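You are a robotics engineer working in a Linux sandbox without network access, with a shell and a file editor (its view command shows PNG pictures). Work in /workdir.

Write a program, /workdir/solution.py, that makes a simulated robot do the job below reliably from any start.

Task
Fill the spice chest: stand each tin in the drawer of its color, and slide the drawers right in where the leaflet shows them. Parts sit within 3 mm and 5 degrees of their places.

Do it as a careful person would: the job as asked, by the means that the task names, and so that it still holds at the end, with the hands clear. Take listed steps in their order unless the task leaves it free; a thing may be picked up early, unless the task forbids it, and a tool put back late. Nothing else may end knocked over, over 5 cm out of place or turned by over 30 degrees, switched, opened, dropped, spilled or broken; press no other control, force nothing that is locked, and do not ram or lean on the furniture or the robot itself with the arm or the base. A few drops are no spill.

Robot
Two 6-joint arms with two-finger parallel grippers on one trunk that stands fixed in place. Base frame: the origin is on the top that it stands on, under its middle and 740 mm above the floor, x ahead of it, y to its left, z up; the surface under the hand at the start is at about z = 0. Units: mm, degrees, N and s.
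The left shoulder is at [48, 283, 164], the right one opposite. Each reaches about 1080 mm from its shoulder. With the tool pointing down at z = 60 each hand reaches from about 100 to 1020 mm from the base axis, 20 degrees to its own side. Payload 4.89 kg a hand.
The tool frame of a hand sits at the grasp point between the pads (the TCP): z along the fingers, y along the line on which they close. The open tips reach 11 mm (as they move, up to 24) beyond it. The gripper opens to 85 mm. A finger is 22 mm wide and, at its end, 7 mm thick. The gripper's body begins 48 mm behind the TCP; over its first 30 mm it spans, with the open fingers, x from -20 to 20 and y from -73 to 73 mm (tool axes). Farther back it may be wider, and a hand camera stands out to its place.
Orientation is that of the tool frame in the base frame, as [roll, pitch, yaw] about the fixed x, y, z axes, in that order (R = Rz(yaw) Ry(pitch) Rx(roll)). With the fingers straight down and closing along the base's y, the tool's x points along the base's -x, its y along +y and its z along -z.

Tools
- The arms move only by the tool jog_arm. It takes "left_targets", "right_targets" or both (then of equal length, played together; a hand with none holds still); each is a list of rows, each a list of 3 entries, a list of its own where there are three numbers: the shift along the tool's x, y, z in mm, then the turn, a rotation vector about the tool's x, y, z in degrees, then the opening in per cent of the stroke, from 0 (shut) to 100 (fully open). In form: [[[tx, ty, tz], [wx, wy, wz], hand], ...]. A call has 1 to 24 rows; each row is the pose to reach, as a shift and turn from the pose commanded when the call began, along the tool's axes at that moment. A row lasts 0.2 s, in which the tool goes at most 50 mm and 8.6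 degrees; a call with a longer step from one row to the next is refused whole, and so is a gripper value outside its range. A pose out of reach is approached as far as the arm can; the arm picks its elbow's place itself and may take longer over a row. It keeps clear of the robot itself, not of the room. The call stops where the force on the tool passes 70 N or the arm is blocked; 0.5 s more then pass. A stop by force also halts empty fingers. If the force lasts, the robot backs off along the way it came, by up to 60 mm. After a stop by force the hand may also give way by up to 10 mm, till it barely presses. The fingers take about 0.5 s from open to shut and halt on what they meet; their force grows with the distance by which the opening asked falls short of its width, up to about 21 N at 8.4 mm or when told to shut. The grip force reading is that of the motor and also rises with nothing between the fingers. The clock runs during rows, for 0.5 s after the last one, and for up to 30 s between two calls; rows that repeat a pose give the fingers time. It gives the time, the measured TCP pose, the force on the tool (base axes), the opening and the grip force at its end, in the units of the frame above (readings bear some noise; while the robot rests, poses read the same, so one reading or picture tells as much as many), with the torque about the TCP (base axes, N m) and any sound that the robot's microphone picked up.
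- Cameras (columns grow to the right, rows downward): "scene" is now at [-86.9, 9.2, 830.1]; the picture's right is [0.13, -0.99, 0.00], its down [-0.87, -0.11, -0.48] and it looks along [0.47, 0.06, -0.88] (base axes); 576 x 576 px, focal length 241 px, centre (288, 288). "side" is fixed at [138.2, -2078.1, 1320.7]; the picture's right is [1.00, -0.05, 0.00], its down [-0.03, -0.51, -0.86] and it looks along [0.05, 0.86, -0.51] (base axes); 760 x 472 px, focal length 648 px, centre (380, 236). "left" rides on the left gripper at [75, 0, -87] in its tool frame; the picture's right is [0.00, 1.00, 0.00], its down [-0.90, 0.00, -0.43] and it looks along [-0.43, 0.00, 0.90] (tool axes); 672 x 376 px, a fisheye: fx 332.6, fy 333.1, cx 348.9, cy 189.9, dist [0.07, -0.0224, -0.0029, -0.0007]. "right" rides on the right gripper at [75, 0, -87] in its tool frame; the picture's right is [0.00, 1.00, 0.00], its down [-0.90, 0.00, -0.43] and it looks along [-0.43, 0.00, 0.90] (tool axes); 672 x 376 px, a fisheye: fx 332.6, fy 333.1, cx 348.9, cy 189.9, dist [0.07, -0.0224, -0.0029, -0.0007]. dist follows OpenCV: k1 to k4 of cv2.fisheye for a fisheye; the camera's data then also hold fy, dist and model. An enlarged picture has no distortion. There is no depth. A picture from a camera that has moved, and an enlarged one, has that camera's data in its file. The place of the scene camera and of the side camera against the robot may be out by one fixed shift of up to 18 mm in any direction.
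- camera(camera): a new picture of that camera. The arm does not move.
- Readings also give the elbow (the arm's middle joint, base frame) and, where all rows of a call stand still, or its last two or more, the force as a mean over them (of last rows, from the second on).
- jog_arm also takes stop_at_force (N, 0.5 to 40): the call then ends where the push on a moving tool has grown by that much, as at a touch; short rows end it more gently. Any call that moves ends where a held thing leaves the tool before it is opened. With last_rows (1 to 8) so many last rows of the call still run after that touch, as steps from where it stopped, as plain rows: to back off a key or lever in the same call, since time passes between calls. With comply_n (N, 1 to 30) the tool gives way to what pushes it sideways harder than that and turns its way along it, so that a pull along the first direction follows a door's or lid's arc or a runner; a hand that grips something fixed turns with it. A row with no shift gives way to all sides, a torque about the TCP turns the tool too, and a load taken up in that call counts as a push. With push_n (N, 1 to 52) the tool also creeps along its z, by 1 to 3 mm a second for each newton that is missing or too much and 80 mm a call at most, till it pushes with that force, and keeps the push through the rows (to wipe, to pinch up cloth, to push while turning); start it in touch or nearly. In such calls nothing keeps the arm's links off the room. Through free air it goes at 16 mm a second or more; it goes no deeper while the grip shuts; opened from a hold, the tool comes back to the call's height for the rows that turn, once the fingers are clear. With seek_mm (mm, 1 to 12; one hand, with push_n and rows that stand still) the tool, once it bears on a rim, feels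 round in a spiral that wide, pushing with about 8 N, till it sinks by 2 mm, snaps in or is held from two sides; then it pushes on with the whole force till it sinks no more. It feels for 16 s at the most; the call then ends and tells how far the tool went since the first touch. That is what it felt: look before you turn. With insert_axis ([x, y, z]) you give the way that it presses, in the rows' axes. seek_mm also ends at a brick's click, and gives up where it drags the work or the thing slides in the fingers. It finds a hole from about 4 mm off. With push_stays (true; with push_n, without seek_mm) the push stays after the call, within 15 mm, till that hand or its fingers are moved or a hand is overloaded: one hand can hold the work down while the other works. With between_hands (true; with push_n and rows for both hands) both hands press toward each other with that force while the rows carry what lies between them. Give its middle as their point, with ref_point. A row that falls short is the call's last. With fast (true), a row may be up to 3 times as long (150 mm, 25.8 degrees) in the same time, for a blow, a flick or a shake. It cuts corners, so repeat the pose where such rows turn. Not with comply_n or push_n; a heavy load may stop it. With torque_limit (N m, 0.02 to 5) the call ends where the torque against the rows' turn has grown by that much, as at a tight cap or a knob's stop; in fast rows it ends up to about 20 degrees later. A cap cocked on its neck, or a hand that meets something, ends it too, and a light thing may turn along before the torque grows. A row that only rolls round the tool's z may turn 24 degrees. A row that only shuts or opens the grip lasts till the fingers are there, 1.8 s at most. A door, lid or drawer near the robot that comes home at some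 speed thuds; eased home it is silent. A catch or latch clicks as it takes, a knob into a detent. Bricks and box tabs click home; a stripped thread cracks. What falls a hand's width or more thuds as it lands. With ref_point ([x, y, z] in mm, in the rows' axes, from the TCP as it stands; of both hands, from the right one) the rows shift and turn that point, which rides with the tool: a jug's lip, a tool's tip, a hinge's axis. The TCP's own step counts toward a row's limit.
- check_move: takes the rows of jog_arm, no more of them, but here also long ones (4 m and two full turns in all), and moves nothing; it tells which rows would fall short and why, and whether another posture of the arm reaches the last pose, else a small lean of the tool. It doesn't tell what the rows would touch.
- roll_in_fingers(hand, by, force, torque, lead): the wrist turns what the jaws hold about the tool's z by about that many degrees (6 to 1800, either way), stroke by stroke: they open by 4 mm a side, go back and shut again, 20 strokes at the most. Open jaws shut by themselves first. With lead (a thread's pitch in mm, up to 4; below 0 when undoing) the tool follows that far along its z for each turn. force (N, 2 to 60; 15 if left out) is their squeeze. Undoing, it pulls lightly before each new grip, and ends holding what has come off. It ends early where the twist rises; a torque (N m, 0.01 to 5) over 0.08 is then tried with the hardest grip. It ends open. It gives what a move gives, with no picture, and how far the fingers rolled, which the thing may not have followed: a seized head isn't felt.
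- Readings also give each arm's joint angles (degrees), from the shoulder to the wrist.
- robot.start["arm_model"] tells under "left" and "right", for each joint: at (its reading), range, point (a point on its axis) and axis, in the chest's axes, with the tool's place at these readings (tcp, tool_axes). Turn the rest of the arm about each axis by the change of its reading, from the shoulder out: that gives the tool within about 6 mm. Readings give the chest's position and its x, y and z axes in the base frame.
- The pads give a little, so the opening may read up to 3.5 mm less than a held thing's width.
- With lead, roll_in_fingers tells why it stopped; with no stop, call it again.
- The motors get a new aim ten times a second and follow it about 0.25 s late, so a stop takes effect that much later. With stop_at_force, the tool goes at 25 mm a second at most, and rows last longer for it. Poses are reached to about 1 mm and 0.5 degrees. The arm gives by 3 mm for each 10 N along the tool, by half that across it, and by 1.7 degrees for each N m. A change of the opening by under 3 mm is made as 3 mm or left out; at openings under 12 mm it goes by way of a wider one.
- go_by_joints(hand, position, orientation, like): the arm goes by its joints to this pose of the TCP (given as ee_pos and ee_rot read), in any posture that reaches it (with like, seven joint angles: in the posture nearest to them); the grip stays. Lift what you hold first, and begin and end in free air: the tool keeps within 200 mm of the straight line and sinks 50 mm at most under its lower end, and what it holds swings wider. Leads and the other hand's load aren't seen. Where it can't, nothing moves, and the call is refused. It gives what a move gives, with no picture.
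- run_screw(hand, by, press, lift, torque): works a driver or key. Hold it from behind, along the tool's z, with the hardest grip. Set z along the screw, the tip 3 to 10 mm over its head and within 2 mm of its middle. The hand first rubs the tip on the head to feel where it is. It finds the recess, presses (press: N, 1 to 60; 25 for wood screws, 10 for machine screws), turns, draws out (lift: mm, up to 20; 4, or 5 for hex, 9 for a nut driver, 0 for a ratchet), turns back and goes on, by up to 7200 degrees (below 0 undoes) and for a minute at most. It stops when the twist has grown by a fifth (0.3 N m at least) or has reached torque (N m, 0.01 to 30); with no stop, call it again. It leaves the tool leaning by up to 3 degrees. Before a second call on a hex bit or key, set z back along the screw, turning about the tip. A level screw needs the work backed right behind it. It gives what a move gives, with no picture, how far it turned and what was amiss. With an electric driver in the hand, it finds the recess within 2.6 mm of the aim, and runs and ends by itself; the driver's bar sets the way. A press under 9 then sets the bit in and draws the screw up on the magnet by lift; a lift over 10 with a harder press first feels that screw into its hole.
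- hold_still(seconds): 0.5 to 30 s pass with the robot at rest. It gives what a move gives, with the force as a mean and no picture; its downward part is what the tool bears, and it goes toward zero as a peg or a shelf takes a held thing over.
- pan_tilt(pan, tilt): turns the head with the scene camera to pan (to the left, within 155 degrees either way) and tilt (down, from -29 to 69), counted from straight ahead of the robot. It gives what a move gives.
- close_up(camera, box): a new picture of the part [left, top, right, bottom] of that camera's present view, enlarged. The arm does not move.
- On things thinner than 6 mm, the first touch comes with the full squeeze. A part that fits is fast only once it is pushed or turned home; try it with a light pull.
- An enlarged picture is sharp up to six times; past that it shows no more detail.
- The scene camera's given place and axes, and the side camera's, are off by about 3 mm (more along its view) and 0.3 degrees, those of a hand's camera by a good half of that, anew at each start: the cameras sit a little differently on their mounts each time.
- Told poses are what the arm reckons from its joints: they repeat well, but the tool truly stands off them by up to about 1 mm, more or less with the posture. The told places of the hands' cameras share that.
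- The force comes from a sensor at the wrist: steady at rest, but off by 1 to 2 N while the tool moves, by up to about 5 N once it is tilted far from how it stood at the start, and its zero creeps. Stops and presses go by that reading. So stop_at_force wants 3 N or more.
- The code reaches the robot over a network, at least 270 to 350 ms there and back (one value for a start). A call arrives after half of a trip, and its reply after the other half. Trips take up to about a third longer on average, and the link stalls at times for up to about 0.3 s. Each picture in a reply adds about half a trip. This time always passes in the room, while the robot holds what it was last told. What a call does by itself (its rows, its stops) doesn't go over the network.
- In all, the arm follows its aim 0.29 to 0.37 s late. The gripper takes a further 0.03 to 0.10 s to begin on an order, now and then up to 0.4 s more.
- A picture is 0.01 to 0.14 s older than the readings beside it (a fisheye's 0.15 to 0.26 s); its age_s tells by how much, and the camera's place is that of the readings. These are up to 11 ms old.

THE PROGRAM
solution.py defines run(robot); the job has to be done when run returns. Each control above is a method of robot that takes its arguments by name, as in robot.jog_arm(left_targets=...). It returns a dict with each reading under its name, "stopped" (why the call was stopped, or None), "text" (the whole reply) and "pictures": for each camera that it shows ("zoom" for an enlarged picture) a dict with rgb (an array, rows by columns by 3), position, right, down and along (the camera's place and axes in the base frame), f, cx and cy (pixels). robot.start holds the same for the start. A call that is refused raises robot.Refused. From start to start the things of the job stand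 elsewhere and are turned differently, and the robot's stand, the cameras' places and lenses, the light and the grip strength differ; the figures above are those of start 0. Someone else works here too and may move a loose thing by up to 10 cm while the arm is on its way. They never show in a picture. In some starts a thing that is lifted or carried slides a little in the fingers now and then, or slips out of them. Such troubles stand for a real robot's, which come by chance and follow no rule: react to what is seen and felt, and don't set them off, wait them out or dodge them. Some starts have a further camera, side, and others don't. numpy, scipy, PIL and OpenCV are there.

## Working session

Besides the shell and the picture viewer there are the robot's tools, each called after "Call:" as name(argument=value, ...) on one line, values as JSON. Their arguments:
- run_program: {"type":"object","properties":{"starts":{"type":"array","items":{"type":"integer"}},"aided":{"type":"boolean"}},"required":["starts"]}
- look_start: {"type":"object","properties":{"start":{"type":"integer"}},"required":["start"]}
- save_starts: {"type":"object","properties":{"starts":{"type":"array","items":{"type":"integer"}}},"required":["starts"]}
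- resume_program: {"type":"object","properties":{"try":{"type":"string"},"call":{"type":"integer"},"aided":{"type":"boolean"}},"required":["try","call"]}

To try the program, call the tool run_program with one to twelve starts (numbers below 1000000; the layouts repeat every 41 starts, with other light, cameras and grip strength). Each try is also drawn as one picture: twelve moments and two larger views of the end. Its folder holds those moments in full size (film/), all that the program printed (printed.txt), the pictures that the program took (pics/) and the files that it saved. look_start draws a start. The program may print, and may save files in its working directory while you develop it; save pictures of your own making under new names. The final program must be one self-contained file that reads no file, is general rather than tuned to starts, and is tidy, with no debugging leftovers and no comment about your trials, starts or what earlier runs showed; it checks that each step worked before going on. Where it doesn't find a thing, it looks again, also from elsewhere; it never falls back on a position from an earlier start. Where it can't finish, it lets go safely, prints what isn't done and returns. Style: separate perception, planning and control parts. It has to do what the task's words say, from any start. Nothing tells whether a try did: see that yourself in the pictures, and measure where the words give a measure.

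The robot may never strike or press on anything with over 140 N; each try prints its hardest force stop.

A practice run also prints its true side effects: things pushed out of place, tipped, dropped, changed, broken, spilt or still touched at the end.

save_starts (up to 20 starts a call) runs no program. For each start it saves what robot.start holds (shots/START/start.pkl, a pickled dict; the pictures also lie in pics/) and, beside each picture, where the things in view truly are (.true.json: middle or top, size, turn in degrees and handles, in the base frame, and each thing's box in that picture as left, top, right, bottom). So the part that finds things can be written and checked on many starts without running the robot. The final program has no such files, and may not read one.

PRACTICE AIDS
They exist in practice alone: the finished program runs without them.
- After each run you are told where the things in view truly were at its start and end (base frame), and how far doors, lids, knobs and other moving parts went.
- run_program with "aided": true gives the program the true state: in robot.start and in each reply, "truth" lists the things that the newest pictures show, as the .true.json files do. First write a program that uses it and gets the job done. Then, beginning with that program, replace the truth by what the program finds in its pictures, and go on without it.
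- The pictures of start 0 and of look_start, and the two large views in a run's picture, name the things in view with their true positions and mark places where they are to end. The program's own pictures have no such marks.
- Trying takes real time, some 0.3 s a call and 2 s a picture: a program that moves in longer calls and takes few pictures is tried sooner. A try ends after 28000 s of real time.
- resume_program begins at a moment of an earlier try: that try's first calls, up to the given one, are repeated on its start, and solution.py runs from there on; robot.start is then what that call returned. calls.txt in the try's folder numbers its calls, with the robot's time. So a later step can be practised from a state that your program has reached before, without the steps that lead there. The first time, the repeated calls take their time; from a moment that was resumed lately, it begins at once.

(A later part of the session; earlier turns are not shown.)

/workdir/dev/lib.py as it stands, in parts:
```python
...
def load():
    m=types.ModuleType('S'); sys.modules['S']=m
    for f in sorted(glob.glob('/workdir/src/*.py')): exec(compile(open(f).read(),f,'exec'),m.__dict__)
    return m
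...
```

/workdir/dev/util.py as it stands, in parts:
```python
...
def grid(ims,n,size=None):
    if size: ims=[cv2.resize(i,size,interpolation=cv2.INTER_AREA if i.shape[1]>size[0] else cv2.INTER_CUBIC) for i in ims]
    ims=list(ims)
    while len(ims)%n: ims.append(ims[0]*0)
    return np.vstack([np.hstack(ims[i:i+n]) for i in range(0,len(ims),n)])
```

```bash
cd /workdir && cat src/00_head.py src/10_geometry.py src/20_models.py
```

```text
"""Fill the spice chest: each tin into the drawer of its colour, each drawer into its bay.

The file has five parts: geometry, models, perception, planning and control; the job
itself is put together from them at the end. Units are mm, degrees and N. A pose is a
4 x 4 matrix in the robot's base frame.
"""
import itertools
from dataclasses import dataclass, field

import cv2
import numpy as np
from scipy.spatial.transform import Rotation


# ======================================================================================
# Geometry
# ======================================================================================

X, Y, Z = np.eye(3)


def unit(v):
    return v / (np.linalg.norm(v, axis=-1, keepdims=True) + 1e-12)


def dot(a, b):
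    return np.einsum("...i,...i->...", a, b)


def turn(vector):
    """Rotation matrix of a rotation vector in degrees."""
    return Rotation.from_rotvec(np.asarray(vector, float), degrees=True).as_matrix()


def turn_vector(rot):
    return Rotation.from_matrix(rot).as_rotvec(degrees=True)


def frame(rot=None, pos=(0, 0, 0)):
    pose = np.eye(4)
    pose[:3, 3] = pos
    if rot is not None:
        pose[:3, :3] = rot
    return pose


def inverse(pose):
    return frame(pose[:3, :3].T, -pose[:3, :3].T @ pose[:3, 3])


def apply(pose, points):
    return np.asarray(points, float) @ pose[:3, :3].T + pose[:3, 3]


def shifted(pose, offset):
    """The pose moved along the base axes."""
    return frame(pose[:3, :3], pose[:3, 3] + offset)


def slid(pose, offset):
    """The pose moved along its own axes."""
    return pose @ frame(pos=offset)


def heading(pose):
    return np.degrees(np.arctan2(pose[1, 0], pose[0, 0]))


def tilt(pose):
    return np.degrees(np.arccos(np.clip(pose[2, 2], -1, 1)))


def apart(a, b):
    """Distance and angle between two poses."""
    cosine = (np.trace(a[:3, :3].T @ b[:3, :3]) - 1) / 2
    return np.linalg.norm(a[:3, 3] - b[:3, 3]), np.degrees(np.arccos(np.clip(cosine, -1, 1)))


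def least_turn(a, b):
    """The smallest rotation that takes direction a to direction b."""
    axis = np.cross(a, b)
    return turn(unit(axis) * np.degrees(np.arctan2(np.linalg.norm(axis), a @ b)))


def lattice(*axes):
    return np.stack(np.meshgrid(*axes, indexing="ij"), -1).reshape(-1, len(axes)).astype(float)


class Boxes:
    """A set of oriented boxes."""

    def __init__(self, centre, axes, half):
        self.centre, self.axes, self.half = centre, axes, half

    @classmethod
    def spanning(cls, spans):
        """From rows that begin (x0, x1, y0, y1, z0, z1)."""
        ends = np.array([s[:6] for s in spans], float).reshape(-1, 3, 2)
        axes = np.tile(np.eye(3), (len(ends), 1, 1))
        return cls(ends.mean(2), axes, np.abs(ends[..., 1] - ends[..., 0]) / 2)

    @classmethod
    def joined(cls, sets):
        sets = [cls.spanning([])] + list(sets)
        return cls(*(np.concatenate([getattr(s, name) for s in sets])
                     for name in ("centre", "axes", "half")))

    def at(self, pose):
        return Boxes(apply(pose, self.centre), pose[:3, :3] @ self.axes, self.half)

    def grown(self, margin):
        return Boxes(self.centre, self.axes, self.half + margin)

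    def where(self, keep):
        return Boxes(self.centre[keep], self.axes[keep], self.half[keep])

    def _local(self, points):
        """Points in the frame of each box: (points, boxes, 3)."""
        flat = points @ self.axes.transpose(1, 0, 2).reshape(3, -1)
        return flat.reshape(len(points), -1, 3) - np.einsum("bi,bij->bj", self.centre, self.axes)

    def distances(self, points):
        """Signed distance from each point to each box."""
        out = np.abs(self._local(points)) - self.half
        deepest = np.maximum(np.maximum(out[..., 0], out[..., 1]), out[..., 2])
        out = np.maximum(out, 0)
        return np.sqrt(dot(out, out)) + np.minimum(deepest, 0)

    def distance(self, points):
        if not len(self.centre) or not len(points):
            return np.full(len(points), np.inf)
        return self.distances(points).min(1)

    def sight(self, eye, points):
        """For the rays from the eye through the points: is a box met before the point, or at all?"""
        if not len(self.centre) or not len(points):
            return np.zeros((2, len(points)), bool)
        start = self._local(eye[None])
        way = self._local(points) - start + 1e-9
        a, b = (-self.half - start) / way, (self.half - start) / way
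        low, high = np.minimum(a, b), np.maximum(a, b)
        enter = np.maximum(np.maximum(low[..., 0], low[..., 1]), low[..., 2])
        leave = np.minimum(np.minimum(high[..., 0], high[..., 1]), high[..., 2])
        met = (enter < leave) & (leave > 0)
        return (met & (enter < 1)).any(1), met.any(1)


# ======================================================================================
# Models: the parts, the leaflet's plan and the robot
# ======================================================================================

class Shape:
    """A rigid thing made of boxes, each given as (x0, x1, y0, y1, z0, z1, edge radius).

    `faces` are flat-sided and give the edges that pictures are matched against; `trim` only
    hides things and takes up room. `hull` is the coarse form that has to be kept clear.
    """

    def __init__(self, faces, trim=(), hull=None, spacing=3.0):
        self.faces = Boxes.spanning(faces)
        self.trim = Boxes.spanning(trim)
        self.boxes = Boxes.joined([self.faces, self.trim])
        self.hull = Boxes.joined([Boxes.spanning(hull or faces), self.trim])
        self.corners = np.concatenate([c + h * lattice(*[(-1, 1)] * 3)
                                       for c, h in zip(self.hull.centre, self.hull.half)])
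        self.low, self.high = self.corners.min(0), self.corners.max(0)
        self.middle = (self.low + self.high) / 2
        self.size = np.linalg.norm(self.high - self.low) / 2
        self.skin = np.concatenate([self.corners, self._box_edges(self.hull, 10.0)[0]])
        self._find_edges(np.array([f[6] for f in faces], float), spacing)

    @staticmethod
    def _box_edges(boxes, spacing):
        """Points along all box edges, the two face normals there, and their boxes' numbers."""
        rows = []
        for index, (centre, half) in enumerate(zip(boxes.centre, boxes.half)):
            for axis, sign_a, sign_b in itertools.product(range(3), (-1, 1), (-1, 1)):
                along, a, b = np.roll(np.eye(3), -axis, 0) * [[1], [sign_a], [sign_b]]
                count = max(1, round(2 * half[axis] / spacing))
                for share in (np.arange(count) + 0.5) / count * 2 - 1:
                    rows.append([*(centre + (a + b + share * along) * half), *a, *b, index])
        rows = np.array(rows)
        return rows[:, :3], rows[:, 3:6], rows[:, 6:9], rows[:, 9].astype(int)

    def _find_edges(self, radii, spacing):
        """Keeps the box edges that are edges of the whole thing, outer or inner."""
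        points, a, b, index = self._box_edges(self.faces, spacing)

        def filled(direction):
            return self.boxes.distance(points + 0.2 * direction) < 0

        past_a, past_b, past_both = filled(a - b), filled(b - a), filled(a + b)
        outer = ~(past_a | past_b | past_both)
        inner = past_both & (past_a ^ past_b)
        a = np.where((inner & past_a)[:, None], -a, a)
        b = np.where((inner & past_b)[:, None], -b, b)
        keep = outer | inner
        self.radius = (radii[index] * outer)[keep]
        self.normal_a, self.normal_b, self.outer = a[keep], b[keep], outer[keep]
        self.spine = points[keep] - self.radius[:, None] * (self.normal_a + self.normal_b)
        self.tangent = np.cross(self.normal_a, self.normal_b)


# All parts have z up and x along the way that the drawers slide in. A tin's origin is the
# middle of its foot, a drawer's the middle of the lower back edge of its front plate, and the
# chest's lies under the middle of the front of its plinth.
TIN_LENGTH, TIN_WIDTH, TIN_HEIGHT = 54.0, 38.0, 44.0
TIN = Shape([(-26.4, 26.4, -18.4, 18.4, 0, 38, 2.0), (-27, 27, -19, 19, 38, 44, 1.5)],
            hull=[(-27, 27, -19, 19, 0, 44)])

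DRAWER_LENGTH, DRAWER_WIDTH, DRAWER_WALL = 66.0, 51.0, 26.0
PLATE_THICKNESS, PLATE_SIZE = 6.0, 57.0
KNOB_REACH, KNOB_HEIGHT = 23.0, 22.0
TIN_SEAT = frame(pos=(31, 0, 4))
_PLATE = (-6, 0, -28.5, 28.5, 0, 57, 1.0)
_TRAY = [(0, 62, 21.5, 25.5, 0, 26, 0.6), (0, 62, -25.5, -21.5, 0, 26, 0.6),
         (62, 66, -23, 23, 0, 26, 0.6), (0, 62, -21.5, 21.5, 0, 4, 0)]
_KNOB = [(-23, -14, -7, 7, 15, 29), (-14, -6, -4, 4, 18, 26)]
_TRAY_CORNERS = [(62, 64, -25, 25, 0, 26)]
DRAWER = Shape([_PLATE] + _TRAY, _KNOB + _TRAY_CORNERS)

BAY_PITCH, BAY_WIDTH = 64.0, 54.0


def _tier(front, floor, bays):
    """The posts and the back wall of one row of bays."""
    posts = [(front, 150, y - 5, y + 5, floor, floor + 54, 1.0)
             for y in (np.arange(bays + 1) - bays / 2) * BAY_PITCH]
    return posts + [(front + 68, 150, -bays * 32 + 5, bays * 32 - 5, floor, floor + 54, 0)]


CHEST = Shape([(0, 156, -112, 112, 0, 20, 1.0), (44, 152, -106, 106, 74, 82, 1.0),
               (80, 152, -74, 74, 136, 144, 1.0)] + _tier(48, 20, 3) + _tier(84, 82, 2),
              trim=[(144, 152, -74, 74, 144, 162), (144, 152, -40, 40, 162, 186)], spacing=5.0)
BAYS = {"lower left": (48, 64, 20), "lower middle": (48, 0, 20), "lower right": (48, -64, 20),
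        "upper left": (84, 32, 82), "upper right": (84, -32, 82)}

# The leaflet's steps in their order.
LEAFLET = (("red", "lower left"), ("yellow", "lower middle"), ("blue", "lower right"),
           ("green", "upper left"), ("cream", "upper right"))

BOARD_THICKNESS = 14.0
BOARD = Shape([(-160, 160, -380, 380, 0, BOARD_THICKNESS, 0.5)], spacing=12.0)

FULL_OPENING = 85.0
CAMERA_MOUNT = frame(np.array([Y, turn(-25.5 * Y) @ -X, turn(-25.5 * Y) @ Z]).T, (75, 0, -87))


def tip_reach(opening):
    """How far the fingertips reach beyond the tool point; they swing forward as they close."""
    return np.sqrt(57.15 ** 2 - (opening / 2 - 5) ** 2) - 32.3


def string_of_balls(a, b, radius, count):
    """Balls (x, y, z, radius) in a row from a to b; a and b may be arrays of points."""
    centres = np.moveaxis(np.linspace(a, b, count), 0, -2)
    return np.concatenate([centres, np.full(centres.shape[:-1] + (1,), radius)], -1)


def hand_balls(opening):
    """The gripper with its camera as balls in the tool frame."""
    y, tip = opening / 2, tip_reach(opening)
    crank = (49 + 0.12 * opening, -63 - 0.28 * opening)
    finger = [string_of_balls((x, y + 3.3, tip - 3), (x, y + 3.3, tip - 35), 3.4, 7)
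              for x in (-8, 0, 8)]
    for side in (-1, 1):
        finger += [string_of_balls((5 * side, y + 9.5, tip - 10), (5 * side, y + 9.5, tip - 40), 3.6, 5),
                   string_of_balls((6 * side, y + 10, tip - 47), (6 * side, y + 24, tip - 51), 8.5, 2),
                   string_of_balls((6 * side, y + 25, tip - 60), (6 * side, crank[0] + 4, crank[1]), 8.5, 3),
                   string_of_balls((12 * side, y + 6, tip - 48), (12 * side, 13, -76), 8, 4)]
    finger = np.concatenate(finger)
    rim = [(26 * np.cos(a), 26 * np.sin(a), -114, 13) for a in np.arange(8) * np.pi / 4]
    return np.concatenate([
        finger, finger * (1, -1, 1, 1), rim,
        string_of_balls((0, -14, -68), (0, 14, -68), 20, 2),
        string_of_balls((0, -24, -88), (0, 24, -88), 20, 3),
        string_of_balls((0, 0, -138), (0, 0, -213), 41, 4),
        string_of_balls((-43, -9, -94), (-43, 9, -94), 14, 2),
        string_of_balls((-43, -9, -112), (-43, 9, -112), 14, 2),
        [(52, 0, -117, 11), (81, 0, -100, 21)]])


class Arm:
    """Kinematics and bulk of one arm; `side` is 1 for the left one and -1 for the right one."""

    UPPER, FORE, SHOULDER_OFFSET, WRIST_OFFSET, WRIST, TOOL = 425., 392., 138., 134., 100., 242.
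    LOW = np.array([-165, -90, 14, -60, 25, -170])
    HIGH = np.array([165, 105, 159, 265, 155, 170])

    def __init__(self, name, side):
        self.name, self.side = name, side
        self.base = np.array([60, 420 * side, 164.0])
        self.column = np.concatenate([
            string_of_balls(self.base - 120 * Z, self.base + 10 * Z, 63, 5),
            [(*self.base[:2], 0, 79)]])

    def _solve(self, poses):
        s, tool_x, tool_z = self.side, poses[:, :3, 0], poses[:, :3, 2]
        centre = poses[:, :3, 3] - self.TOOL * tool_z - self.base
        with np.errstate(invalid="ignore"):
            swing = (np.arctan2(centre[:, 1], centre[:, 0])
                     + s * np.arcsin(self.WRIST_OFFSET / np.hypot(centre[:, 0], centre[:, 1])))
            out = np.stack([np.cos(swing), np.sin(swing), 0 * swing], -1)
            left = np.cross(Z, out)
            link = unit(np.cross(tool_z, left))
            wrist = centre - self.WRIST * link
            u, v = dot(wrist, out), wrist[:, 2]
            elbow = np.arccos((u * u + v * v - self.UPPER ** 2 - self.FORE ** 2)
                              / (2 * self.UPPER * self.FORE))
        lift = np.arctan2(u, v) - np.arctan2(self.FORE * np.sin(elbow),
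                                             self.UPPER + self.FORE * np.cos(elbow))
        joints = np.degrees([-s * swing, lift, elbow,
                             lift + elbow + np.arctan2(link[:, 2], dot(link, out)),
                             np.arccos(np.clip(-s * dot(tool_z, left), -1, 1)),
                             s * np.arctan2(dot(tool_x, np.cross(tool_z, link)), -dot(tool_x, link))])
        knee = self.UPPER * (np.sin(lift)[:, None] * out + np.cos(lift)[:, None] * Z)
        return joints.T, -s * left, self.base + knee, self.base + wrist, self.base + centre

    def joints(self, poses):
        return self._solve(np.reshape(poses, (-1, 4, 4)))[0]

    def reaches(self, poses):
        joints = self.joints(poses)
        return ((joints > self.LOW) & (joints < self.HIGH)).all(1)

    def links(self, poses):
        """Balls for the shoulder with the upper arm, for the forearm and for the wrist."""
        _, inward, knee, wrist, centre = self._solve(np.reshape(poses, (-1, 4, 4)))
        offset = self.SHOULDER_OFFSET * inward
        upper = [string_of_balls(self.base + 0.4 * offset, self.base + 1.05 * offset, 64, 3),
                 string_of_balls(self.base + offset, knee + offset, 53, 10)]
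        fore = [string_of_balls(knee + offset, knee, 62, 3),
                string_of_balls(knee, wrist - 0.92 * offset, 46, 9)]
        hand = [string_of_balls(wrist - offset, wrist + 0.1 * offset, 45, 4),
                string_of_balls(wrist, centre, 45, 3)]
        return [np.concatenate(part, 1) for part in (upper, fore, hand)]

    def balls(self, pose, opening):
        """The whole arm in one posture."""
        hand = hand_balls(opening)
        hand[:, :3] = apply(pose, hand[:, :3])
        return np.concatenate([self.column, hand] + [part[0] for part in self.links(pose)])


ARMS = {"left": Arm("left", 1), "right": Arm("right", -1)}

# The mast between the arms, with the head camera on top, and its foot.
MAST = np.concatenate([string_of_balls((0, 0, 100), (-170, 0, 780), 24, 22), [(-110, 0, 850, 80)]])
MAST_FOOT = Boxes.spanning([(-50, 50, -50, 50, 0, 85), (-120, 76, -29, 29, 80, 104)])


def pointing_down(x, y, z, yaw=0.0):
    """Tool pose with the fingers straight down; at yaw 0 the camera is on the robot's side."""
    return frame(turn(yaw * Z) @ np.diag([-1.0, 1, -1]), (x, y, z))
```

```bash
cd /workdir && cat src/30_views.py src/40_routes.py src/60_control.py
```

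```text
# ======================================================================================
# Perception: pictures, and fitting a shape to them
# ======================================================================================

class View:
    """An enlarged picture with the place that it was taken from."""

    def __init__(self, picture, robot_balls, eye_offset=(0, 0, 0)):
        self.rot = np.array([picture["right"], picture["down"], picture["along"]], float).T
        self.eye = np.asarray(picture["position"], float) + self.rot @ eye_offset
        self.focal = float(picture["f"])
        self.centre = np.array([picture["cx"], picture["cy"]], float) - 0.5
        self.rgb = picture["rgb"]
        self.tone = np.log(cv2.GaussianBlur(self.rgb.astype(np.float32), (0, 0), 0.9) + 10)
        self.open = self._open_pixels(robot_balls)
        self.likeness = {}

    def _open_pixels(self, balls):
        """1 where the robot itself is not in the picture."""
        mask = np.ones(self.rgb.shape[:2], np.uint8)
        way = balls[:, :3] - self.eye
        distance = np.linalg.norm(way, axis=1)
        seen = (way @ self.rot[:, 2] > 0.3 * distance) & (distance > 1.5 * balls[:, 3])
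        a = unit(np.cross(way[seen], self.rot[:, 1]))
        b = unit(np.cross(way[seen], a))
        angles = np.arange(12)[:, None, None] * np.pi / 6
        rims = balls[seen, :3] + 1.15 * balls[seen, 3:] * (np.cos(angles) * a + np.sin(angles) * b)
        for rim in self.project(rims).transpose(1, 0, 2):
            cv2.fillConvexPoly(mask, np.clip(rim, -5000, 5000).astype(np.int32), 0)
        mask[:3], mask[-3:], mask[:, :3], mask[:, -3:] = 0, 0, 0, 0
        return mask.astype(np.float32)

    def project(self, points):
        local = (points - self.eye) @ self.rot
        return local[..., :2] * (self.focal / np.maximum(local[..., 2:], 1.0)) + self.centre

    def rays(self, pixels):
        flat = (np.asarray(pixels, float) - self.centre) / self.focal
        return np.concatenate([flat, np.ones(flat.shape[:-1] + (1,))], -1) @ self.rot.T

    def pixel_size(self, point):
        return max((point - self.eye) @ self.rot[:, 2], 1.0) / self.focal

    @staticmethod
    def read(image, pixels):
        """Image values at any array of pixel places; 0 outside."""
        count = pixels.size // 2
        places = np.zeros((count // 1024 + 1, 1024, 2), np.float32)
        places.reshape(-1, 2)[:count] = pixels.reshape(-1, 2)
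        values = cv2.remap(image, places, None, cv2.INTER_LINEAR)
        return values.reshape(-1, *image.shape[2:])[:count].reshape(pixels.shape[:-1] + image.shape[2:])

    def at(self, image, points):
        return self.read(image, self.project(points))


def visible_edges(shape, pose, view, screens):
    """The shape's edge points that the view shows, with `screens` standing in the way.

    Gives their places, the directions across and along each edge as seen from the camera,
    which of them lie on the outline, and their numbers in the shape.
    """
    eye = apply(inverse(pose), view.eye)
    sight = unit(eye - shape.spine)
    faces_a, faces_b = dot(shape.normal_a, sight) > 0, dot(shape.normal_b, sight) > 0
    across = np.cross(shape.tangent, sight)
    index = np.flatnonzero(np.where(shape.outer, faces_a | faces_b, faces_a & faces_b)
                           & (dot(across, across) > 0.07))
    corner, radius = (shape.normal_a + shape.normal_b)[index], shape.radius[index, None]
    across = unit(across[index])
    across *= np.where(dot(across, corner) < 0, -1, 1)[:, None]
    profile = (faces_a ^ faces_b)[index]
    sharp = shape.spine[index] + (radius + 0.15) * corner
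    points = shape.spine[index] + radius * np.where(profile[:, None], across, unit(corner))
    outline = profile & ~shape.boxes.sight(eye, sharp + across)[1]
    points = apply(pose, points)
    keep = (~shape.boxes.sight(eye, sharp)[0] & (view.at(view.open, points) > 0.99)
            & ~screens.sight(view.eye, apply(pose, sharp))[0])
    rot = pose[:3, :3].T
    return points[keep], across[keep] @ rot, shape.tangent[index][keep] @ rot, outline[keep], index[keep]


def edge_offsets(view, points, across, along, reach, likeness=None):
    """Looks across each edge point, within `reach`, for where the picture has that edge.

    Gives the offsets and how clear the edges are, from 0 to 1. With `likeness`, only edges
    count at which the thing's colour ends.
    """
    pixel = view.pixel_size(points.mean(0))
    reach = max(reach, 2.5 * pixel)
    step = max(0.6 * pixel, reach / 12)
    count, side = int(np.ceil(reach / step)), max(2, round(2.0 / step))
    offsets = np.arange(-count - side, count + side + 1) * step
    middle = view.project(points)
    pixels = (middle[:, None, None]
              + offsets[:, None, None] * (view.project(points + across) - middle)[:, None, None]
              + np.array([-1.0, 0, 1])[:, None] * (view.project(points + along) - middle)[:, None, None])
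    tone = view.read(view.tone, pixels).mean(2)
    inner = slice(side, -side)
    change = np.linalg.norm(np.roll(tone, -1, 1) - np.roll(tone, 1, 1), axis=2)[:, inner]
    free = view.read(view.open, pixels[:, :, 1]) > 0.99
    change *= (np.roll(free, 2, 1) & np.roll(free, -2, 1))[:, inner]
    response = np.sqrt(change)
    if likeness is not None:
        total = np.cumsum(view.read(likeness, pixels).mean(2), 1)
        drop = (2 * total[:, inner] - total[:, :-2 * side] - total[:, 2 * side:]) / side
        response *= np.clip(drop, 0, 1)
    response *= np.exp(-0.5 * (offsets[inner] / reach) ** 2)
    rows = np.arange(len(points))
    best = response.argmax(1)
    inside = (best > 0) & (best < 2 * count)
    best = np.clip(best, 1, 2 * count - 1)
    before, peak, after = (change[rows, best + k] for k in (-1, 0, 1))
    fine = np.clip(0.5 * (before - after) / np.minimum(before - 2 * peak + after, -1e-6), -1, 1)
    return (best - count + fine) * step, inside * np.clip(response[rows, best] / 0.4, 0, 1) ** 2


def screens_near(screens, centre, size, view):
    """Those boxes that may come between the camera and a ball round the thing."""
    line = np.linspace(centre, view.eye, 14)
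    return screens.where(screens.distances(line).min(0) < size + 20)


FREE = (60, 60, 60, 40, 40, 40)
ON_ITS_BASE = (60, 60, 0.002, 0.002, 0.002, 40)


def fit(shape, pose, views, screens, colour=None, rough=(6, 6, 4, 3), fine=(1.8, 1.8, 1.2, 1.0),
        freedom=FREE):
    """Moves the shape until its edges lie on those in the views.

    The `rough` rounds use the outline of the colour alone, the `fine` ones all edges; each
    number is a round's reach. `freedom` tells how far the pose may be off: along the base's
    axes in mm, then about them in degrees.
    """
    centre = apply(pose, shape.middle)
    screens = [screens_near(screens, centre, shape.size, view) for view in views]
    stiffness = np.diag(1 / (np.array(freedom) * (1, 1, 1, *[np.pi / 180] * 3)) ** 2)
    moved = np.zeros(6)
    for reach, by_colour in [(r, True) for r in rough] + [(r, False) for r in fine]:
        centre, rows = apply(pose, shape.middle), []
        for view, screen in zip(views, screens):
            points, across, along, outline, _ = visible_edges(shape, pose, view, screen)
            if by_colour:
                points, across, along = points[outline], across[outline], along[outline]
            if len(points) < 8:
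                continue
            offsets, clear = edge_offsets(view, points, across, along, reach,
                                          view.likeness[colour] if by_colour else None)
            doubt = 0.3 + 0.003 * np.linalg.norm(centre - view.eye) + 0.3 * view.pixel_size(centre)
            rows.append(np.column_stack([across, np.cross(points - centre, across), offsets,
                                         clear / doubt ** 2]))
        if not rows:
            break
        rows = np.concatenate(rows)
        slope, offsets, step = rows[:, :6], rows[:, 6], np.zeros(6)
        for softness in (1.0, 0.5, 0.3, 0.3):
            weight = rows[:, 7] / (1 + ((offsets - slope @ step) / (softness * reach)) ** 2)
            normal = (slope.T * weight) @ slope
            damping = 1e-3 * np.diag(np.diag(normal))
            step = np.linalg.solve(normal + stiffness + damping,
                                   slope.T @ (weight * offsets) - stiffness @ moved)
        moved += step
        rot = turn(np.degrees(step[3:]))
        pose = frame(rot, centre + step[:3] - rot @ centre) @ pose
    return pose


# ======================================================================================
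# Planning: free room and routes
# ======================================================================================

ROOM_MARGIN = 12.0
TRANSIT_MARGIN = 9.0


def surroundings(chest):
    """Room that the arms keep out of, laid out from the chest: the shelf overhead with its
    brackets, the wall on the left, the leaflet behind and the neighbouring job on the right."""
    overhead = [(x, 900, -2000, 2000, z, 1500) for x, z in ((40, 675), (90, 633), (150, 590), (220, 500))]
    spans = overhead + [(-2000, 900, 648, 900, 0, 1500), (196, 900, -2000, 2000, 0, 100),
                        (240, 900, -2000, 2000, 0, 280), (-300, 900, -2000, -590, 0, 110)]
    return Boxes.spanning(spans).at(frame(pos=chest[:3, 3] * (1, 1, 0)))


class FreeRoom:
    """Tells how much room one arm has among given boxes, with the other arm standing still."""

    def __init__(self, arm, things, furniture, other_arm):
        self.arm = arm
        self.boxes = Boxes.joined([things, furniture.grown(ROOM_MARGIN), MAST_FOOT.grown(6)])
        self.balls = np.concatenate([other_arm, MAST]) + (0, 0, 0, ROOM_MARGIN)

    def clearance(self, poses, opening, load=None):
        """Least gap over the poses, or minus infinity if one is out of reach.

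        `load` holds points of what the hand carries, in the tool frame.
        """
        poses = np.reshape(poses, (-1, 4, 4))
        if not self.arm.reaches(poses).all():
            return -np.inf
        local = hand_balls(opening)
        if load is not None:
            local = np.concatenate([local, np.pad(load, ((0, 0), (0, 1)))])
        return min(self._least_gap(poses[i:i + 6], local) for i in range(0, len(poses), 6))

    def _least_gap(self, poses, local):
        hand = np.tile(local, (len(poses), 1, 1))
        hand[..., :3] = local[:, :3] @ poses[:, :3, :3].transpose(0, 2, 1) + poses[:, None, :3, 3]
        upper, fore, wrist = self.arm.links(poses)
        tip = np.concatenate([hand, wrist[:, -2:]], 1)
        own = np.concatenate([upper, fore[:, :-3], np.tile(self.arm.column, (len(poses), 1, 1))], 1)
        gaps = [self._between(tip, own) - ROOM_MARGIN, (hand[..., 2] - hand[..., 3]).min()]
        for group in (hand, upper, fore, wrist):
            balls = group.reshape(-1, 4)
            middle = balls[:, :3].mean(0)
            extent = (np.linalg.norm(balls[:, :3] - middle, axis=1) + balls[:, 3]).max() + 30
            boxes = self.boxes.where(self.boxes.distances(middle[None])[0] < extent)
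            others = self.balls[np.linalg.norm(self.balls[:, :3] - middle, axis=1)
                                - self.balls[:, 3] < extent]
            gaps.append((boxes.distance(balls[:, :3]) - balls[:, 3]).min())
            gaps.append(self._between(balls[None], others[None]))
        return min(min(gaps), 30.0)

    @staticmethod
    def _between(a, b):
        if not b.size:
            return np.inf
        p, q = a[..., :3], b[..., :3]
        squared = dot(p, p)[:, :, None] + dot(q, q)[:, None] - 2 * p @ q.transpose(0, 2, 1)
        return (np.sqrt(np.maximum(squared, 0)) - a[:, :, None, 3] - b[:, None, :, 3]).min()

    def along(self, path, opening, load=None):
        """Clearance along a path of straight legs, which must not wind the wrist past its end."""
        poses = np.concatenate([leg.sampled(10, 5) for leg in path])
        if np.abs(np.diff(self.arm.joints(poses), axis=0)).max() > 40:
            return -np.inf
        rough = self.clearance(poses[::5], opening, load)
        return rough if rough < 0 else self.clearance(poses, opening, load)

    def route(self, start, goal, opening, load=None):
        """A short, low and free path between two poses, or None."""
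        at_ends = min(self.clearance(pose, opening, load) for pose in (start, goal))
        if not self.arm.reaches(goal)[0] or self.clearance(goal, opening, load) < 0:
            return None
        joints = self.arm.joints([start, goal])
        spin = self.arm.side * (np.diff(joints[:, 5]) - np.diff(joints[:, 0]))[0]
        for corners in self._detours(start[:3, 3], goal[:3, 3]):
            path = Leg.through(start, goal, corners, spin)
            if self.along(path, opening, load) >= min(TRANSIT_MARGIN, at_ends - 1):
                return path
        return None

    def _detours(self, a, b):
        """Candidate corner lists from a to b, the cheapest first."""
        side, options = self.arm.side, []
        for level in (0, 130, 165, 200, 250, 310, 380):
            if 0 < level <= min(a[2], b[2]):
                continue
            over_a, over_b = np.maximum(a, (-1e9, -1e9, level)), np.maximum(b, (-1e9, -1e9, level))
            y, z = (over_a + over_b)[1:] / 2
            vias = [[], [(230, y, z)], [(200, a[1], over_a[2]), (200, b[1], over_b[2])],
                    [(230, 120 * side, min(z, 360))], [(330, y, min(z, 300))],
                    [(150, 60 * side, 380)], [(120, 50 * side, 460)], [(300, 250 * side, min(z, 330))]]
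            for via in vias:
                corners = np.array([a, over_a, *via, over_b, b], float)
                length = np.linalg.norm(np.diff(corners, axis=0), axis=1).sum()
                options.append((length + 1.5 * max(level, min(a[2], b[2])) + 25 * len(via), corners))
        return [corners for _, corners in sorted(options, key=lambda option: option[0])]


class Leg:
    """A straight move. The tool spins about the vertical by about `spin` and leans as needed."""

    def __init__(self, start, end, spin=0.0):
        self.start, self.end = start, end
        quaternion = Rotation.from_matrix(end[:3, :3] @ start[:3, :3].T).as_quat()
        twist = 2 * np.degrees(np.arctan2(quaternion[2], quaternion[3]))
        self.spin = twist + 360 * np.round((spin - twist) / 360)
        self.lean = turn_vector(turn(-self.spin * Z) @ end[:3, :3] @ start[:3, :3].T)
        self.length = np.linalg.norm(end[:3, 3] - start[:3, 3])
        self.angle = np.hypot(self.spin, np.linalg.norm(self.lean))

    def at(self, shares):
        shares = np.reshape(shares, (-1, 1))
        poses = np.tile(self.start, (len(shares), 1, 1))
        poses[:, :3, :3] = turn(shares * self.spin * Z) @ turn(shares * self.lean) @ self.start[:3, :3]
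        poses[:, :3, 3] += shares * (self.end[:3, 3] - self.start[:3, 3])
        return poses

    def sampled(self, step, angle_step):
        count = int(max(self.length / step, self.angle / angle_step)) + 2
        return self.at(np.linspace(0, 1, count))

    @classmethod
    def through(cls, start, goal, corners, spin):
        """Legs through the corners; the first and the last one, up and down, do not turn."""
        whole = cls(start, goal, spin)
        lengths = np.linalg.norm(np.diff(corners[1:-1], axis=0), axis=1) + 1e-6
        shares = np.concatenate([[0, 0], np.cumsum(lengths) / lengths.sum(), [1]])
        poses = whole.at(shares)
        poses[:, :3, 3] = corners
        legs = [cls(a, b, share * whole.spin) for a, b, share in zip(poses, poses[1:], np.diff(shares))]
        return [leg for leg in legs if leg.length > 0.5 or leg.angle > 0.5] or [whole]

    @classmethod
    def chain(cls, *poses):
        return [cls(a, b) for a, b in zip(poses, poses[1:])]


# ======================================================================================
# Control
# ======================================================================================

class Trouble(Exception):
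    """A step did not go as planned."""


class Driver:
    """Moves the arms, works the grippers and takes the pictures."""

    MAX_ROWS, TURN_STEP = 24, 7.6

    def __init__(self, robot):
        self.robot, self.reading = robot, robot.start
        self.asked = {hand: FULL_OPENING for hand in ARMS}

    def pose(self, hand):
        rot = Rotation.from_euler("xyz", self.reading[f"{hand}_ee_rot"], degrees=True).as_matrix()
        return frame(rot, self.reading[f"{hand}_ee_pos"])

    def opening(self, hand):
        return float(np.clip(self.reading[f"{hand}_gripper_width"], 0, FULL_OPENING))

    def force(self, hand):
        return np.array(self.reading[f"{hand}_ft_force"])

    def balls(self, hand):
        return ARMS[hand].balls(self.pose(hand), self.opening(hand))

    def _jog(self, hand, poses, **guards):
        """Plays up to 24 poses and tells why the call was stopped, if it was."""
        back, percent = inverse(self.pose(hand)), 100 * self.asked[hand] / FULL_OPENING
        rows = [[step[:3, 3].tolist(), turn_vector(step[:3, :3]).tolist(), float(percent)]
                for step in back @ np.asarray(poses)]
        self.reading = self.robot.jog_arm(**{f"{hand}_targets": rows}, **guards)
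        return self.reading["stopped"]

    def _rows(self, leg, step):
        """Poses for the rows of one leg, easing in and out."""
        need = max(leg.length / step, leg.angle / self.TURN_STEP, 0.01)
        for count in itertools.count(1):
            from_end = np.minimum(np.arange(count), np.arange(count)[::-1])
            speed = np.minimum(1, 0.35 + 0.4 * from_end)
            if speed.sum() >= need:
                return list(leg.at(np.cumsum(speed) / speed.sum()))

    def follow(self, hand, path, step=44.0, **guards):
        """Goes along the legs with `step` mm a row; tells why it stopped short, if it did."""
        calls = [[]]
        for leg in path:
            rows = self._rows(leg, step)
            if calls[-1] and len(calls[-1]) + len(rows) > self.MAX_ROWS:
                calls.append([])
            for row in rows:
                if len(calls[-1]) == self.MAX_ROWS:
                    calls.append([])
                calls[-1].append(row)
        for rows in calls:
            stopped = self._jog(hand, rows, **guards)
            distance, angle = apart(self.pose(hand), rows[-1])
            if stopped or distance > 6 or angle > 3:
                return stopped or "the arm fell short"
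        return None

    def move(self, hand, goal, step=44.0, **guards):
        return self.follow(hand, [Leg(self.pose(hand), goal)], step, **guards)

    def set_opening(self, hand, opening):
        self.asked[hand] = float(np.clip(opening, 0, FULL_OPENING))
        self._jog(hand, [self.pose(hand)] * 2)

    def close_up(self, hand, box):
        return self.robot.close_up(camera=hand, box=[int(v) for v in box])["pictures"]["zoom"]
```

```bash
cd /workdir && cat dev/lib.py dev/util.py dev/collect.py dev/fake.py dev/why.py; cat tab.py; ls runs/006_start13 runs/007_start9 runs/008_start0; cat dev/ex1.py dev/ex2.py
```

```text
import sys,types,glob
sys.path.insert(0,'/workdir/dev')
from util import *
np.set_printoptions(precision=2,suppress=True,linewidth=160)
def load():
    m=types.ModuleType('S'); sys.modules['S']=m
    for f in sorted(glob.glob('/workdir/src/*.py')): exec(compile(open(f).read(),f,'exec'),m.__dict__)
    return m
S=load()
NONE=S.Boxes.spanning([])
def draw(im,view,shape,pose,screens=NONE,col=(0,255,0),k=1):
    p,a,t,o,_=S.visible_edges(shape,pose,view,screens)
    for u,v,ol in zip(view.project(p-.8*t),view.project(p+.8*t),o):
        cv2.line(im,tuple((((u+.5)*k-.5)*16).astype(int)),tuple((((v+.5)*k-.5)*16).astype(int)),col if ol else (255,255,0),1,cv2.LINE_AA,4)
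def canvas(view,k=1,g=.7):
    im=(255*(view.rgb[...,::-1]/255.)**g*(.6+.4*view.open[...,None])).astype(np.uint8)
    return cv2.resize(im,None,fx=k,fy=k,interpolation=cv2.INTER_CUBIC) if k!=1 else np.ascontiguousarray(im)
def handballs(T,op):
    h=S.hand_balls(min(op,85)); h[:,:3]=S.apply(T,h[:,:3]); return h
import cv2,numpy as np,pickle,json,glob
def proj(c,P):
    d=np.asarray(P,float)-c['position']; x=d@np.array(c['right']); y=d@np.array(c['down']); z=d@np.array(c['along'])
    if 'dist' in c:
        r=np.hypot(x,y); th=np.arctan2(r,z); k=c['dist']; td=th*(1+k[0]*th**2+k[1]*th**4+k[2]*th**6+k[3]*th**8)
        return np.stack([c['f']*td*x/r+c['cx'],c['fy']*td*y/r+c['cy']],-1)
    return np.stack([c['f']*x/z+c['cx'],c['f']*y/z+c['cy']],-1)
def ray(c,uv):
    return np.array(c['along'])+np.array(c['right'])*(uv[0]-c['cx'])/c['f']+np.array(c['down'])*(uv[1]-c['cy'])/c['f']
def shot(s):
    st=pickle.load(open(f'/workdir/shots/{s}/start.pkl','rb'))
    T={}
    for cam in st['pictures']:
        for t in json.load(open(f'/workdir/shots/{s}/pics/000_{cam}.true.json'))['things']: T[t['name']]=t
    return st,T
def grid(ims,n,size=None):
    if size: ims=[cv2.resize(i,size,interpolation=cv2.INTER_AREA if i.shape[1]>size[0] else cv2.INTER_CUBIC) for i in ims]
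    ims=list(ims)
    while len(ims)%n: ims.append(ims[0]*0)
    return np.vstack([np.hstack(ims[i:i+n]) for i in range(0,len(ims),n)])

import pickle
def parked(hand):
    s=ARMS[hand].side
    return pointing_down(-74,260*s,709,-90*s)
def run(robot):
    d=Driver(robot); out=[]
    other={'left':'right','right':'left'}
    chest=frame(pos=(281,0,14))
    def go(h,T):
        room=FreeRoom(ARMS[h],Boxes.spanning([(50,500,-400,500,0,80),(280,500,-120,270,0,205)]),surroundings(frame(pos=(281,max(0,d.pose('left')[1,3]-560),14))),d.balls(other[h]))
        p=room.route(d.pose(h),T,85)
        if p is None: print('no route',h,T[:3,3]); return
        r=d.follow(h,p)
        if r: print(h,r,d.reading['text'])
    for h in ARMS:
        p=d.pose(h)
        if p[0,3]>260: print(d.move(h,pointing_down(250,p[1,3] if abs(p[1,3])<200 else np.sign(p[1,3])*200,max(p[2,3],300))) or '',end='')
    go('left',parked('left'))
    for h,ys in (('right',(300,70,-170)),('left',(200,-30,-260))):
        for y in ys:
            go(h,pointing_down(215,y,352))
            p=dict(d.close_up(h,[124,0,574,250])); p.update(hand=h,tool=d.pose(h),opening=d.opening(h),poses={k:d.pose(k) for k in ARMS}); out.append(p)
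        if h=='right': go(h,parked(h))
    pickle.dump(out,open('views.pkl','wb'))
import pickle,numpy as np
from scipy.spatial.transform import Rotation
class Fake:
    "kinematic stand-in that checks row limits"
    class Refused(Exception): pass
    def __init__(s,n):
        s.start=pickle.load(open(f'/workdir/shots/{n}/start.pkl','rb')); s.r=dict(s.start); s.calls=0; s.rows=0
    def jog_arm(s,**k):
        for h in('left','right'):
            rows=k.get(h+'_targets')
            if not rows: continue
            assert len(rows)<=24
            p=np.zeros(3);R=Rotation.identity()
            for t,w,o in rows:
                W=Rotation.from_rotvec(w,degrees=True)
                assert np.linalg.norm(np.array(t)-p)<=50 and np.degrees((R.inv()*W).magnitude())<=8.6,(t,p,np.degrees((R.inv()*W).magnitude()))
                p=np.array(t);R=W
            R0=Rotation.from_euler('xyz',s.r[h+'_ee_rot'],degrees=True)
            s.r=dict(s.r); s.r[h+'_ee_pos']=list(np.array(s.r[h+'_ee_pos'])+R0.apply(p)); s.r[h+'_ee_rot']=list((R0*R).as_euler('xyz',degrees=True)); s.r[h+'_gripper_width']=o*.85
            s.rows+=len(rows)
        s.calls+=1
        return s.r
    def close_up(s,**k): return {'pictures':{'zoom':{}}}
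import numpy as np
def why(S,room,T,op,load=None):
    h=S.hand_balls(op); h[:,:3]=S.apply(T,h[:,:3]); u,f,w=[x[0] for x in room.arm.links(T)]
    o=['q',room.arm.joints(T)[0].round()]
    for n,g in (('hand',h),('upper',u),('fore',f),('wrist',w)):
        D=room.boxes.distances(g[:,:3])-g[:,3:]; i,j=np.unravel_index(D.argmin(),D.shape)
        o+=[n,round(D.min()),room.boxes.centre[j].round(),round(room._between(g[None],room.balls[None]))]
    tip=np.concatenate([h,w[-2:]]); own=np.concatenate([u,f[:-3],room.arm.column])
    print(*o,'self',round(room._between(tip[None],own[None])))
import json,glob,pickle
for s in list(range(43))+[82]:
    T={}
    for f in glob.glob(f'shots/{s}/pics/*.true.json'):
        for t in json.load(open(f))['things']: T[t['name']]=t
    st=pickle.load(open(f'shots/{s}/start.pkl','rb'))
    print('==',s,st['left_ee_pos'],st['right_ee_pos'],st.get('head pan, tilt'), list(st['pictures']), st['chest position'])
    o=[]
    for n in sorted(T,key=lambda n:(n.split()[-1],n)):
        t=T[n]; o.append(f"{n.split()[0][:4]}{n.split()[-1][0].upper()}({t['centre'][0]:.0f},{t['centre'][1]:.0f},y{t['yaw']:.0f}"+(f",t{t['tilt']}" if t['tilt'] else '')+(",T" if t['foot_top_z'][0]<5 and not t['tilt'] else '')+")")
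    print('  ',' '.join(o))
runs/006_start13:
calls.txt
film
film.png
pics
printed.txt
solution.py
views.pkl

runs/007_start9:
calls.txt
film
film.png
pics
printed.txt
solution.py
views.pkl

runs/008_start0:
calls.txt
film
film.png
pics
printed.txt
solution.py
views.pkl
def run(robot):
    b=Bot(robot)
    b.go('left',down(450,450,350))
    b.go('right',down(350,-150,300))
    r=robot.close_up(camera='right',box=[0,0,672,376]); print(r['text']); b.keep(r['pictures']['zoom'],'right','all',r)
    X=(246,-90,38)
    for az,el in ((0,88),(0,50),(90,45),(-60,50),(160,50)):
        T=look(X,200,az,el); print(T[:3,3],ik(-1,T))
        b.go('right',T); b.zoom('right',X,58,'drawer')
    X=(389,-80,38)
    b.go('right',down(350,-150,250,60))
    for az,el in ((0,80),(20,45),(90,45),(165,50)):
        T=look(X,220,az,el); print(T[:3,3],ik(-1,T))
        b.go('right',T); b.zoom('right',X,45,'tin')
    b.go('right',down(350,-150,300,60))
    X=(400,100,95)
    for az,el,d in ((90,35,380),(45,35,330),(10,35,330),(0,60,330),(0,80,350)):
        T=look(X,d,az,el); print(T[:3,3],ik(-1,T))
        b.go('right',T); b.zoom('right',X,140,'chest')
    b.save()
def run(robot):
    b=Bot(robot)
    park(b,'left'); print(b.last['left_joint angles'],b.last['left_ee_pos'])
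    b.go('right',down(420,-500,300))
    fixed(b,'side',(420,-500,410),190,'grip')
    b.go('right',down(420,-500,300,90))
    for op in (100,75,55,0):
        b.go('right',b.cmd['right'],op); print(b.last['right_gripper_width'],b.last['right_finger_force'],b.last['time_s']); fixed(b,'side',(420,-500,380),130,'grip')
    b.go('right',down(350,-200,330),100)
    park(b,'right'); print(b.last['right_joint angles'],b.last['right_ee_pos'])
    fixed(b,'side',(100,0,350),400,'room')
    fixed(b,'side',(30,0,100),200,'room')
    r=robot.camera(camera='scene'); b.keep(r['pictures']['scene'],'right','room',r)
    for h,ys in (('right',(-150,50,250)),('left',(150,-50,-250))):
        for y in ys:
            goq(b,h,ik(SG[h],down(205,y,433)))
            r=robot.close_up(camera=h,box=[139,0,559,250]); b.keep(r['pictures']['zoom'],h,'survey',r)
        goq(b,h,ik(SG[h],down(205,ys[0],433))); park(b,h)
    b.save()
```

View /workdir/start0/pics/000_scene.png

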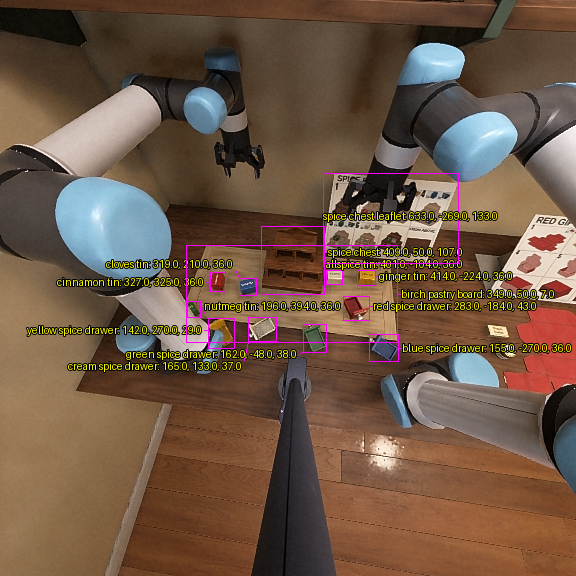

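```bash
cd /workdir && cat > /tmp/a.py <<'E'
import sys; sys.path.insert(0,'/workdir/dev')
from lib import *
V=pickle.load(open('runs/006_start13/views.pkl','rb'))
print([ (i,v.get('tag',v.get('name')),round(v['f'])) for i,v in enumerate(V)], V[1].keys())
ims=[(255*(v['rgb'][...,::-1]/255.)**.7).astype(np.uint8) for v in V]
cv2.imwrite('/tmp/a.png',grid([ims[i] for i in (1,2,3,4,5,7)],3,(560,560)))
cv2.imwrite('/tmp/b.png',grid([ims[i] for i in (10,11,12,13)],2))
E
python3 /tmp/a.py
```

```text
[(0, 'all', 157), (1, 'drawer', 1074), (2, 'drawer', 1074), (3, 'drawer', 1074), (4, 'drawer', 1074), (5, 'drawer', 994), (6, 'tin', 1562), (7, 'tin', 1562), (8, 'tin', 1562), (9, 'tin', 1562), (10, 'chest', 814), (11, 'chest', 681), (12, 'chest', 681), (13, 'chest', 681), (14, 'chest', 733)] dict_keys(['position', 'right', 'down', 'along', 'f', 'cx', 'cy', 'age_s', 'rgb', 'hand', 'tag', 'truth', 'tool', 'width'])
```

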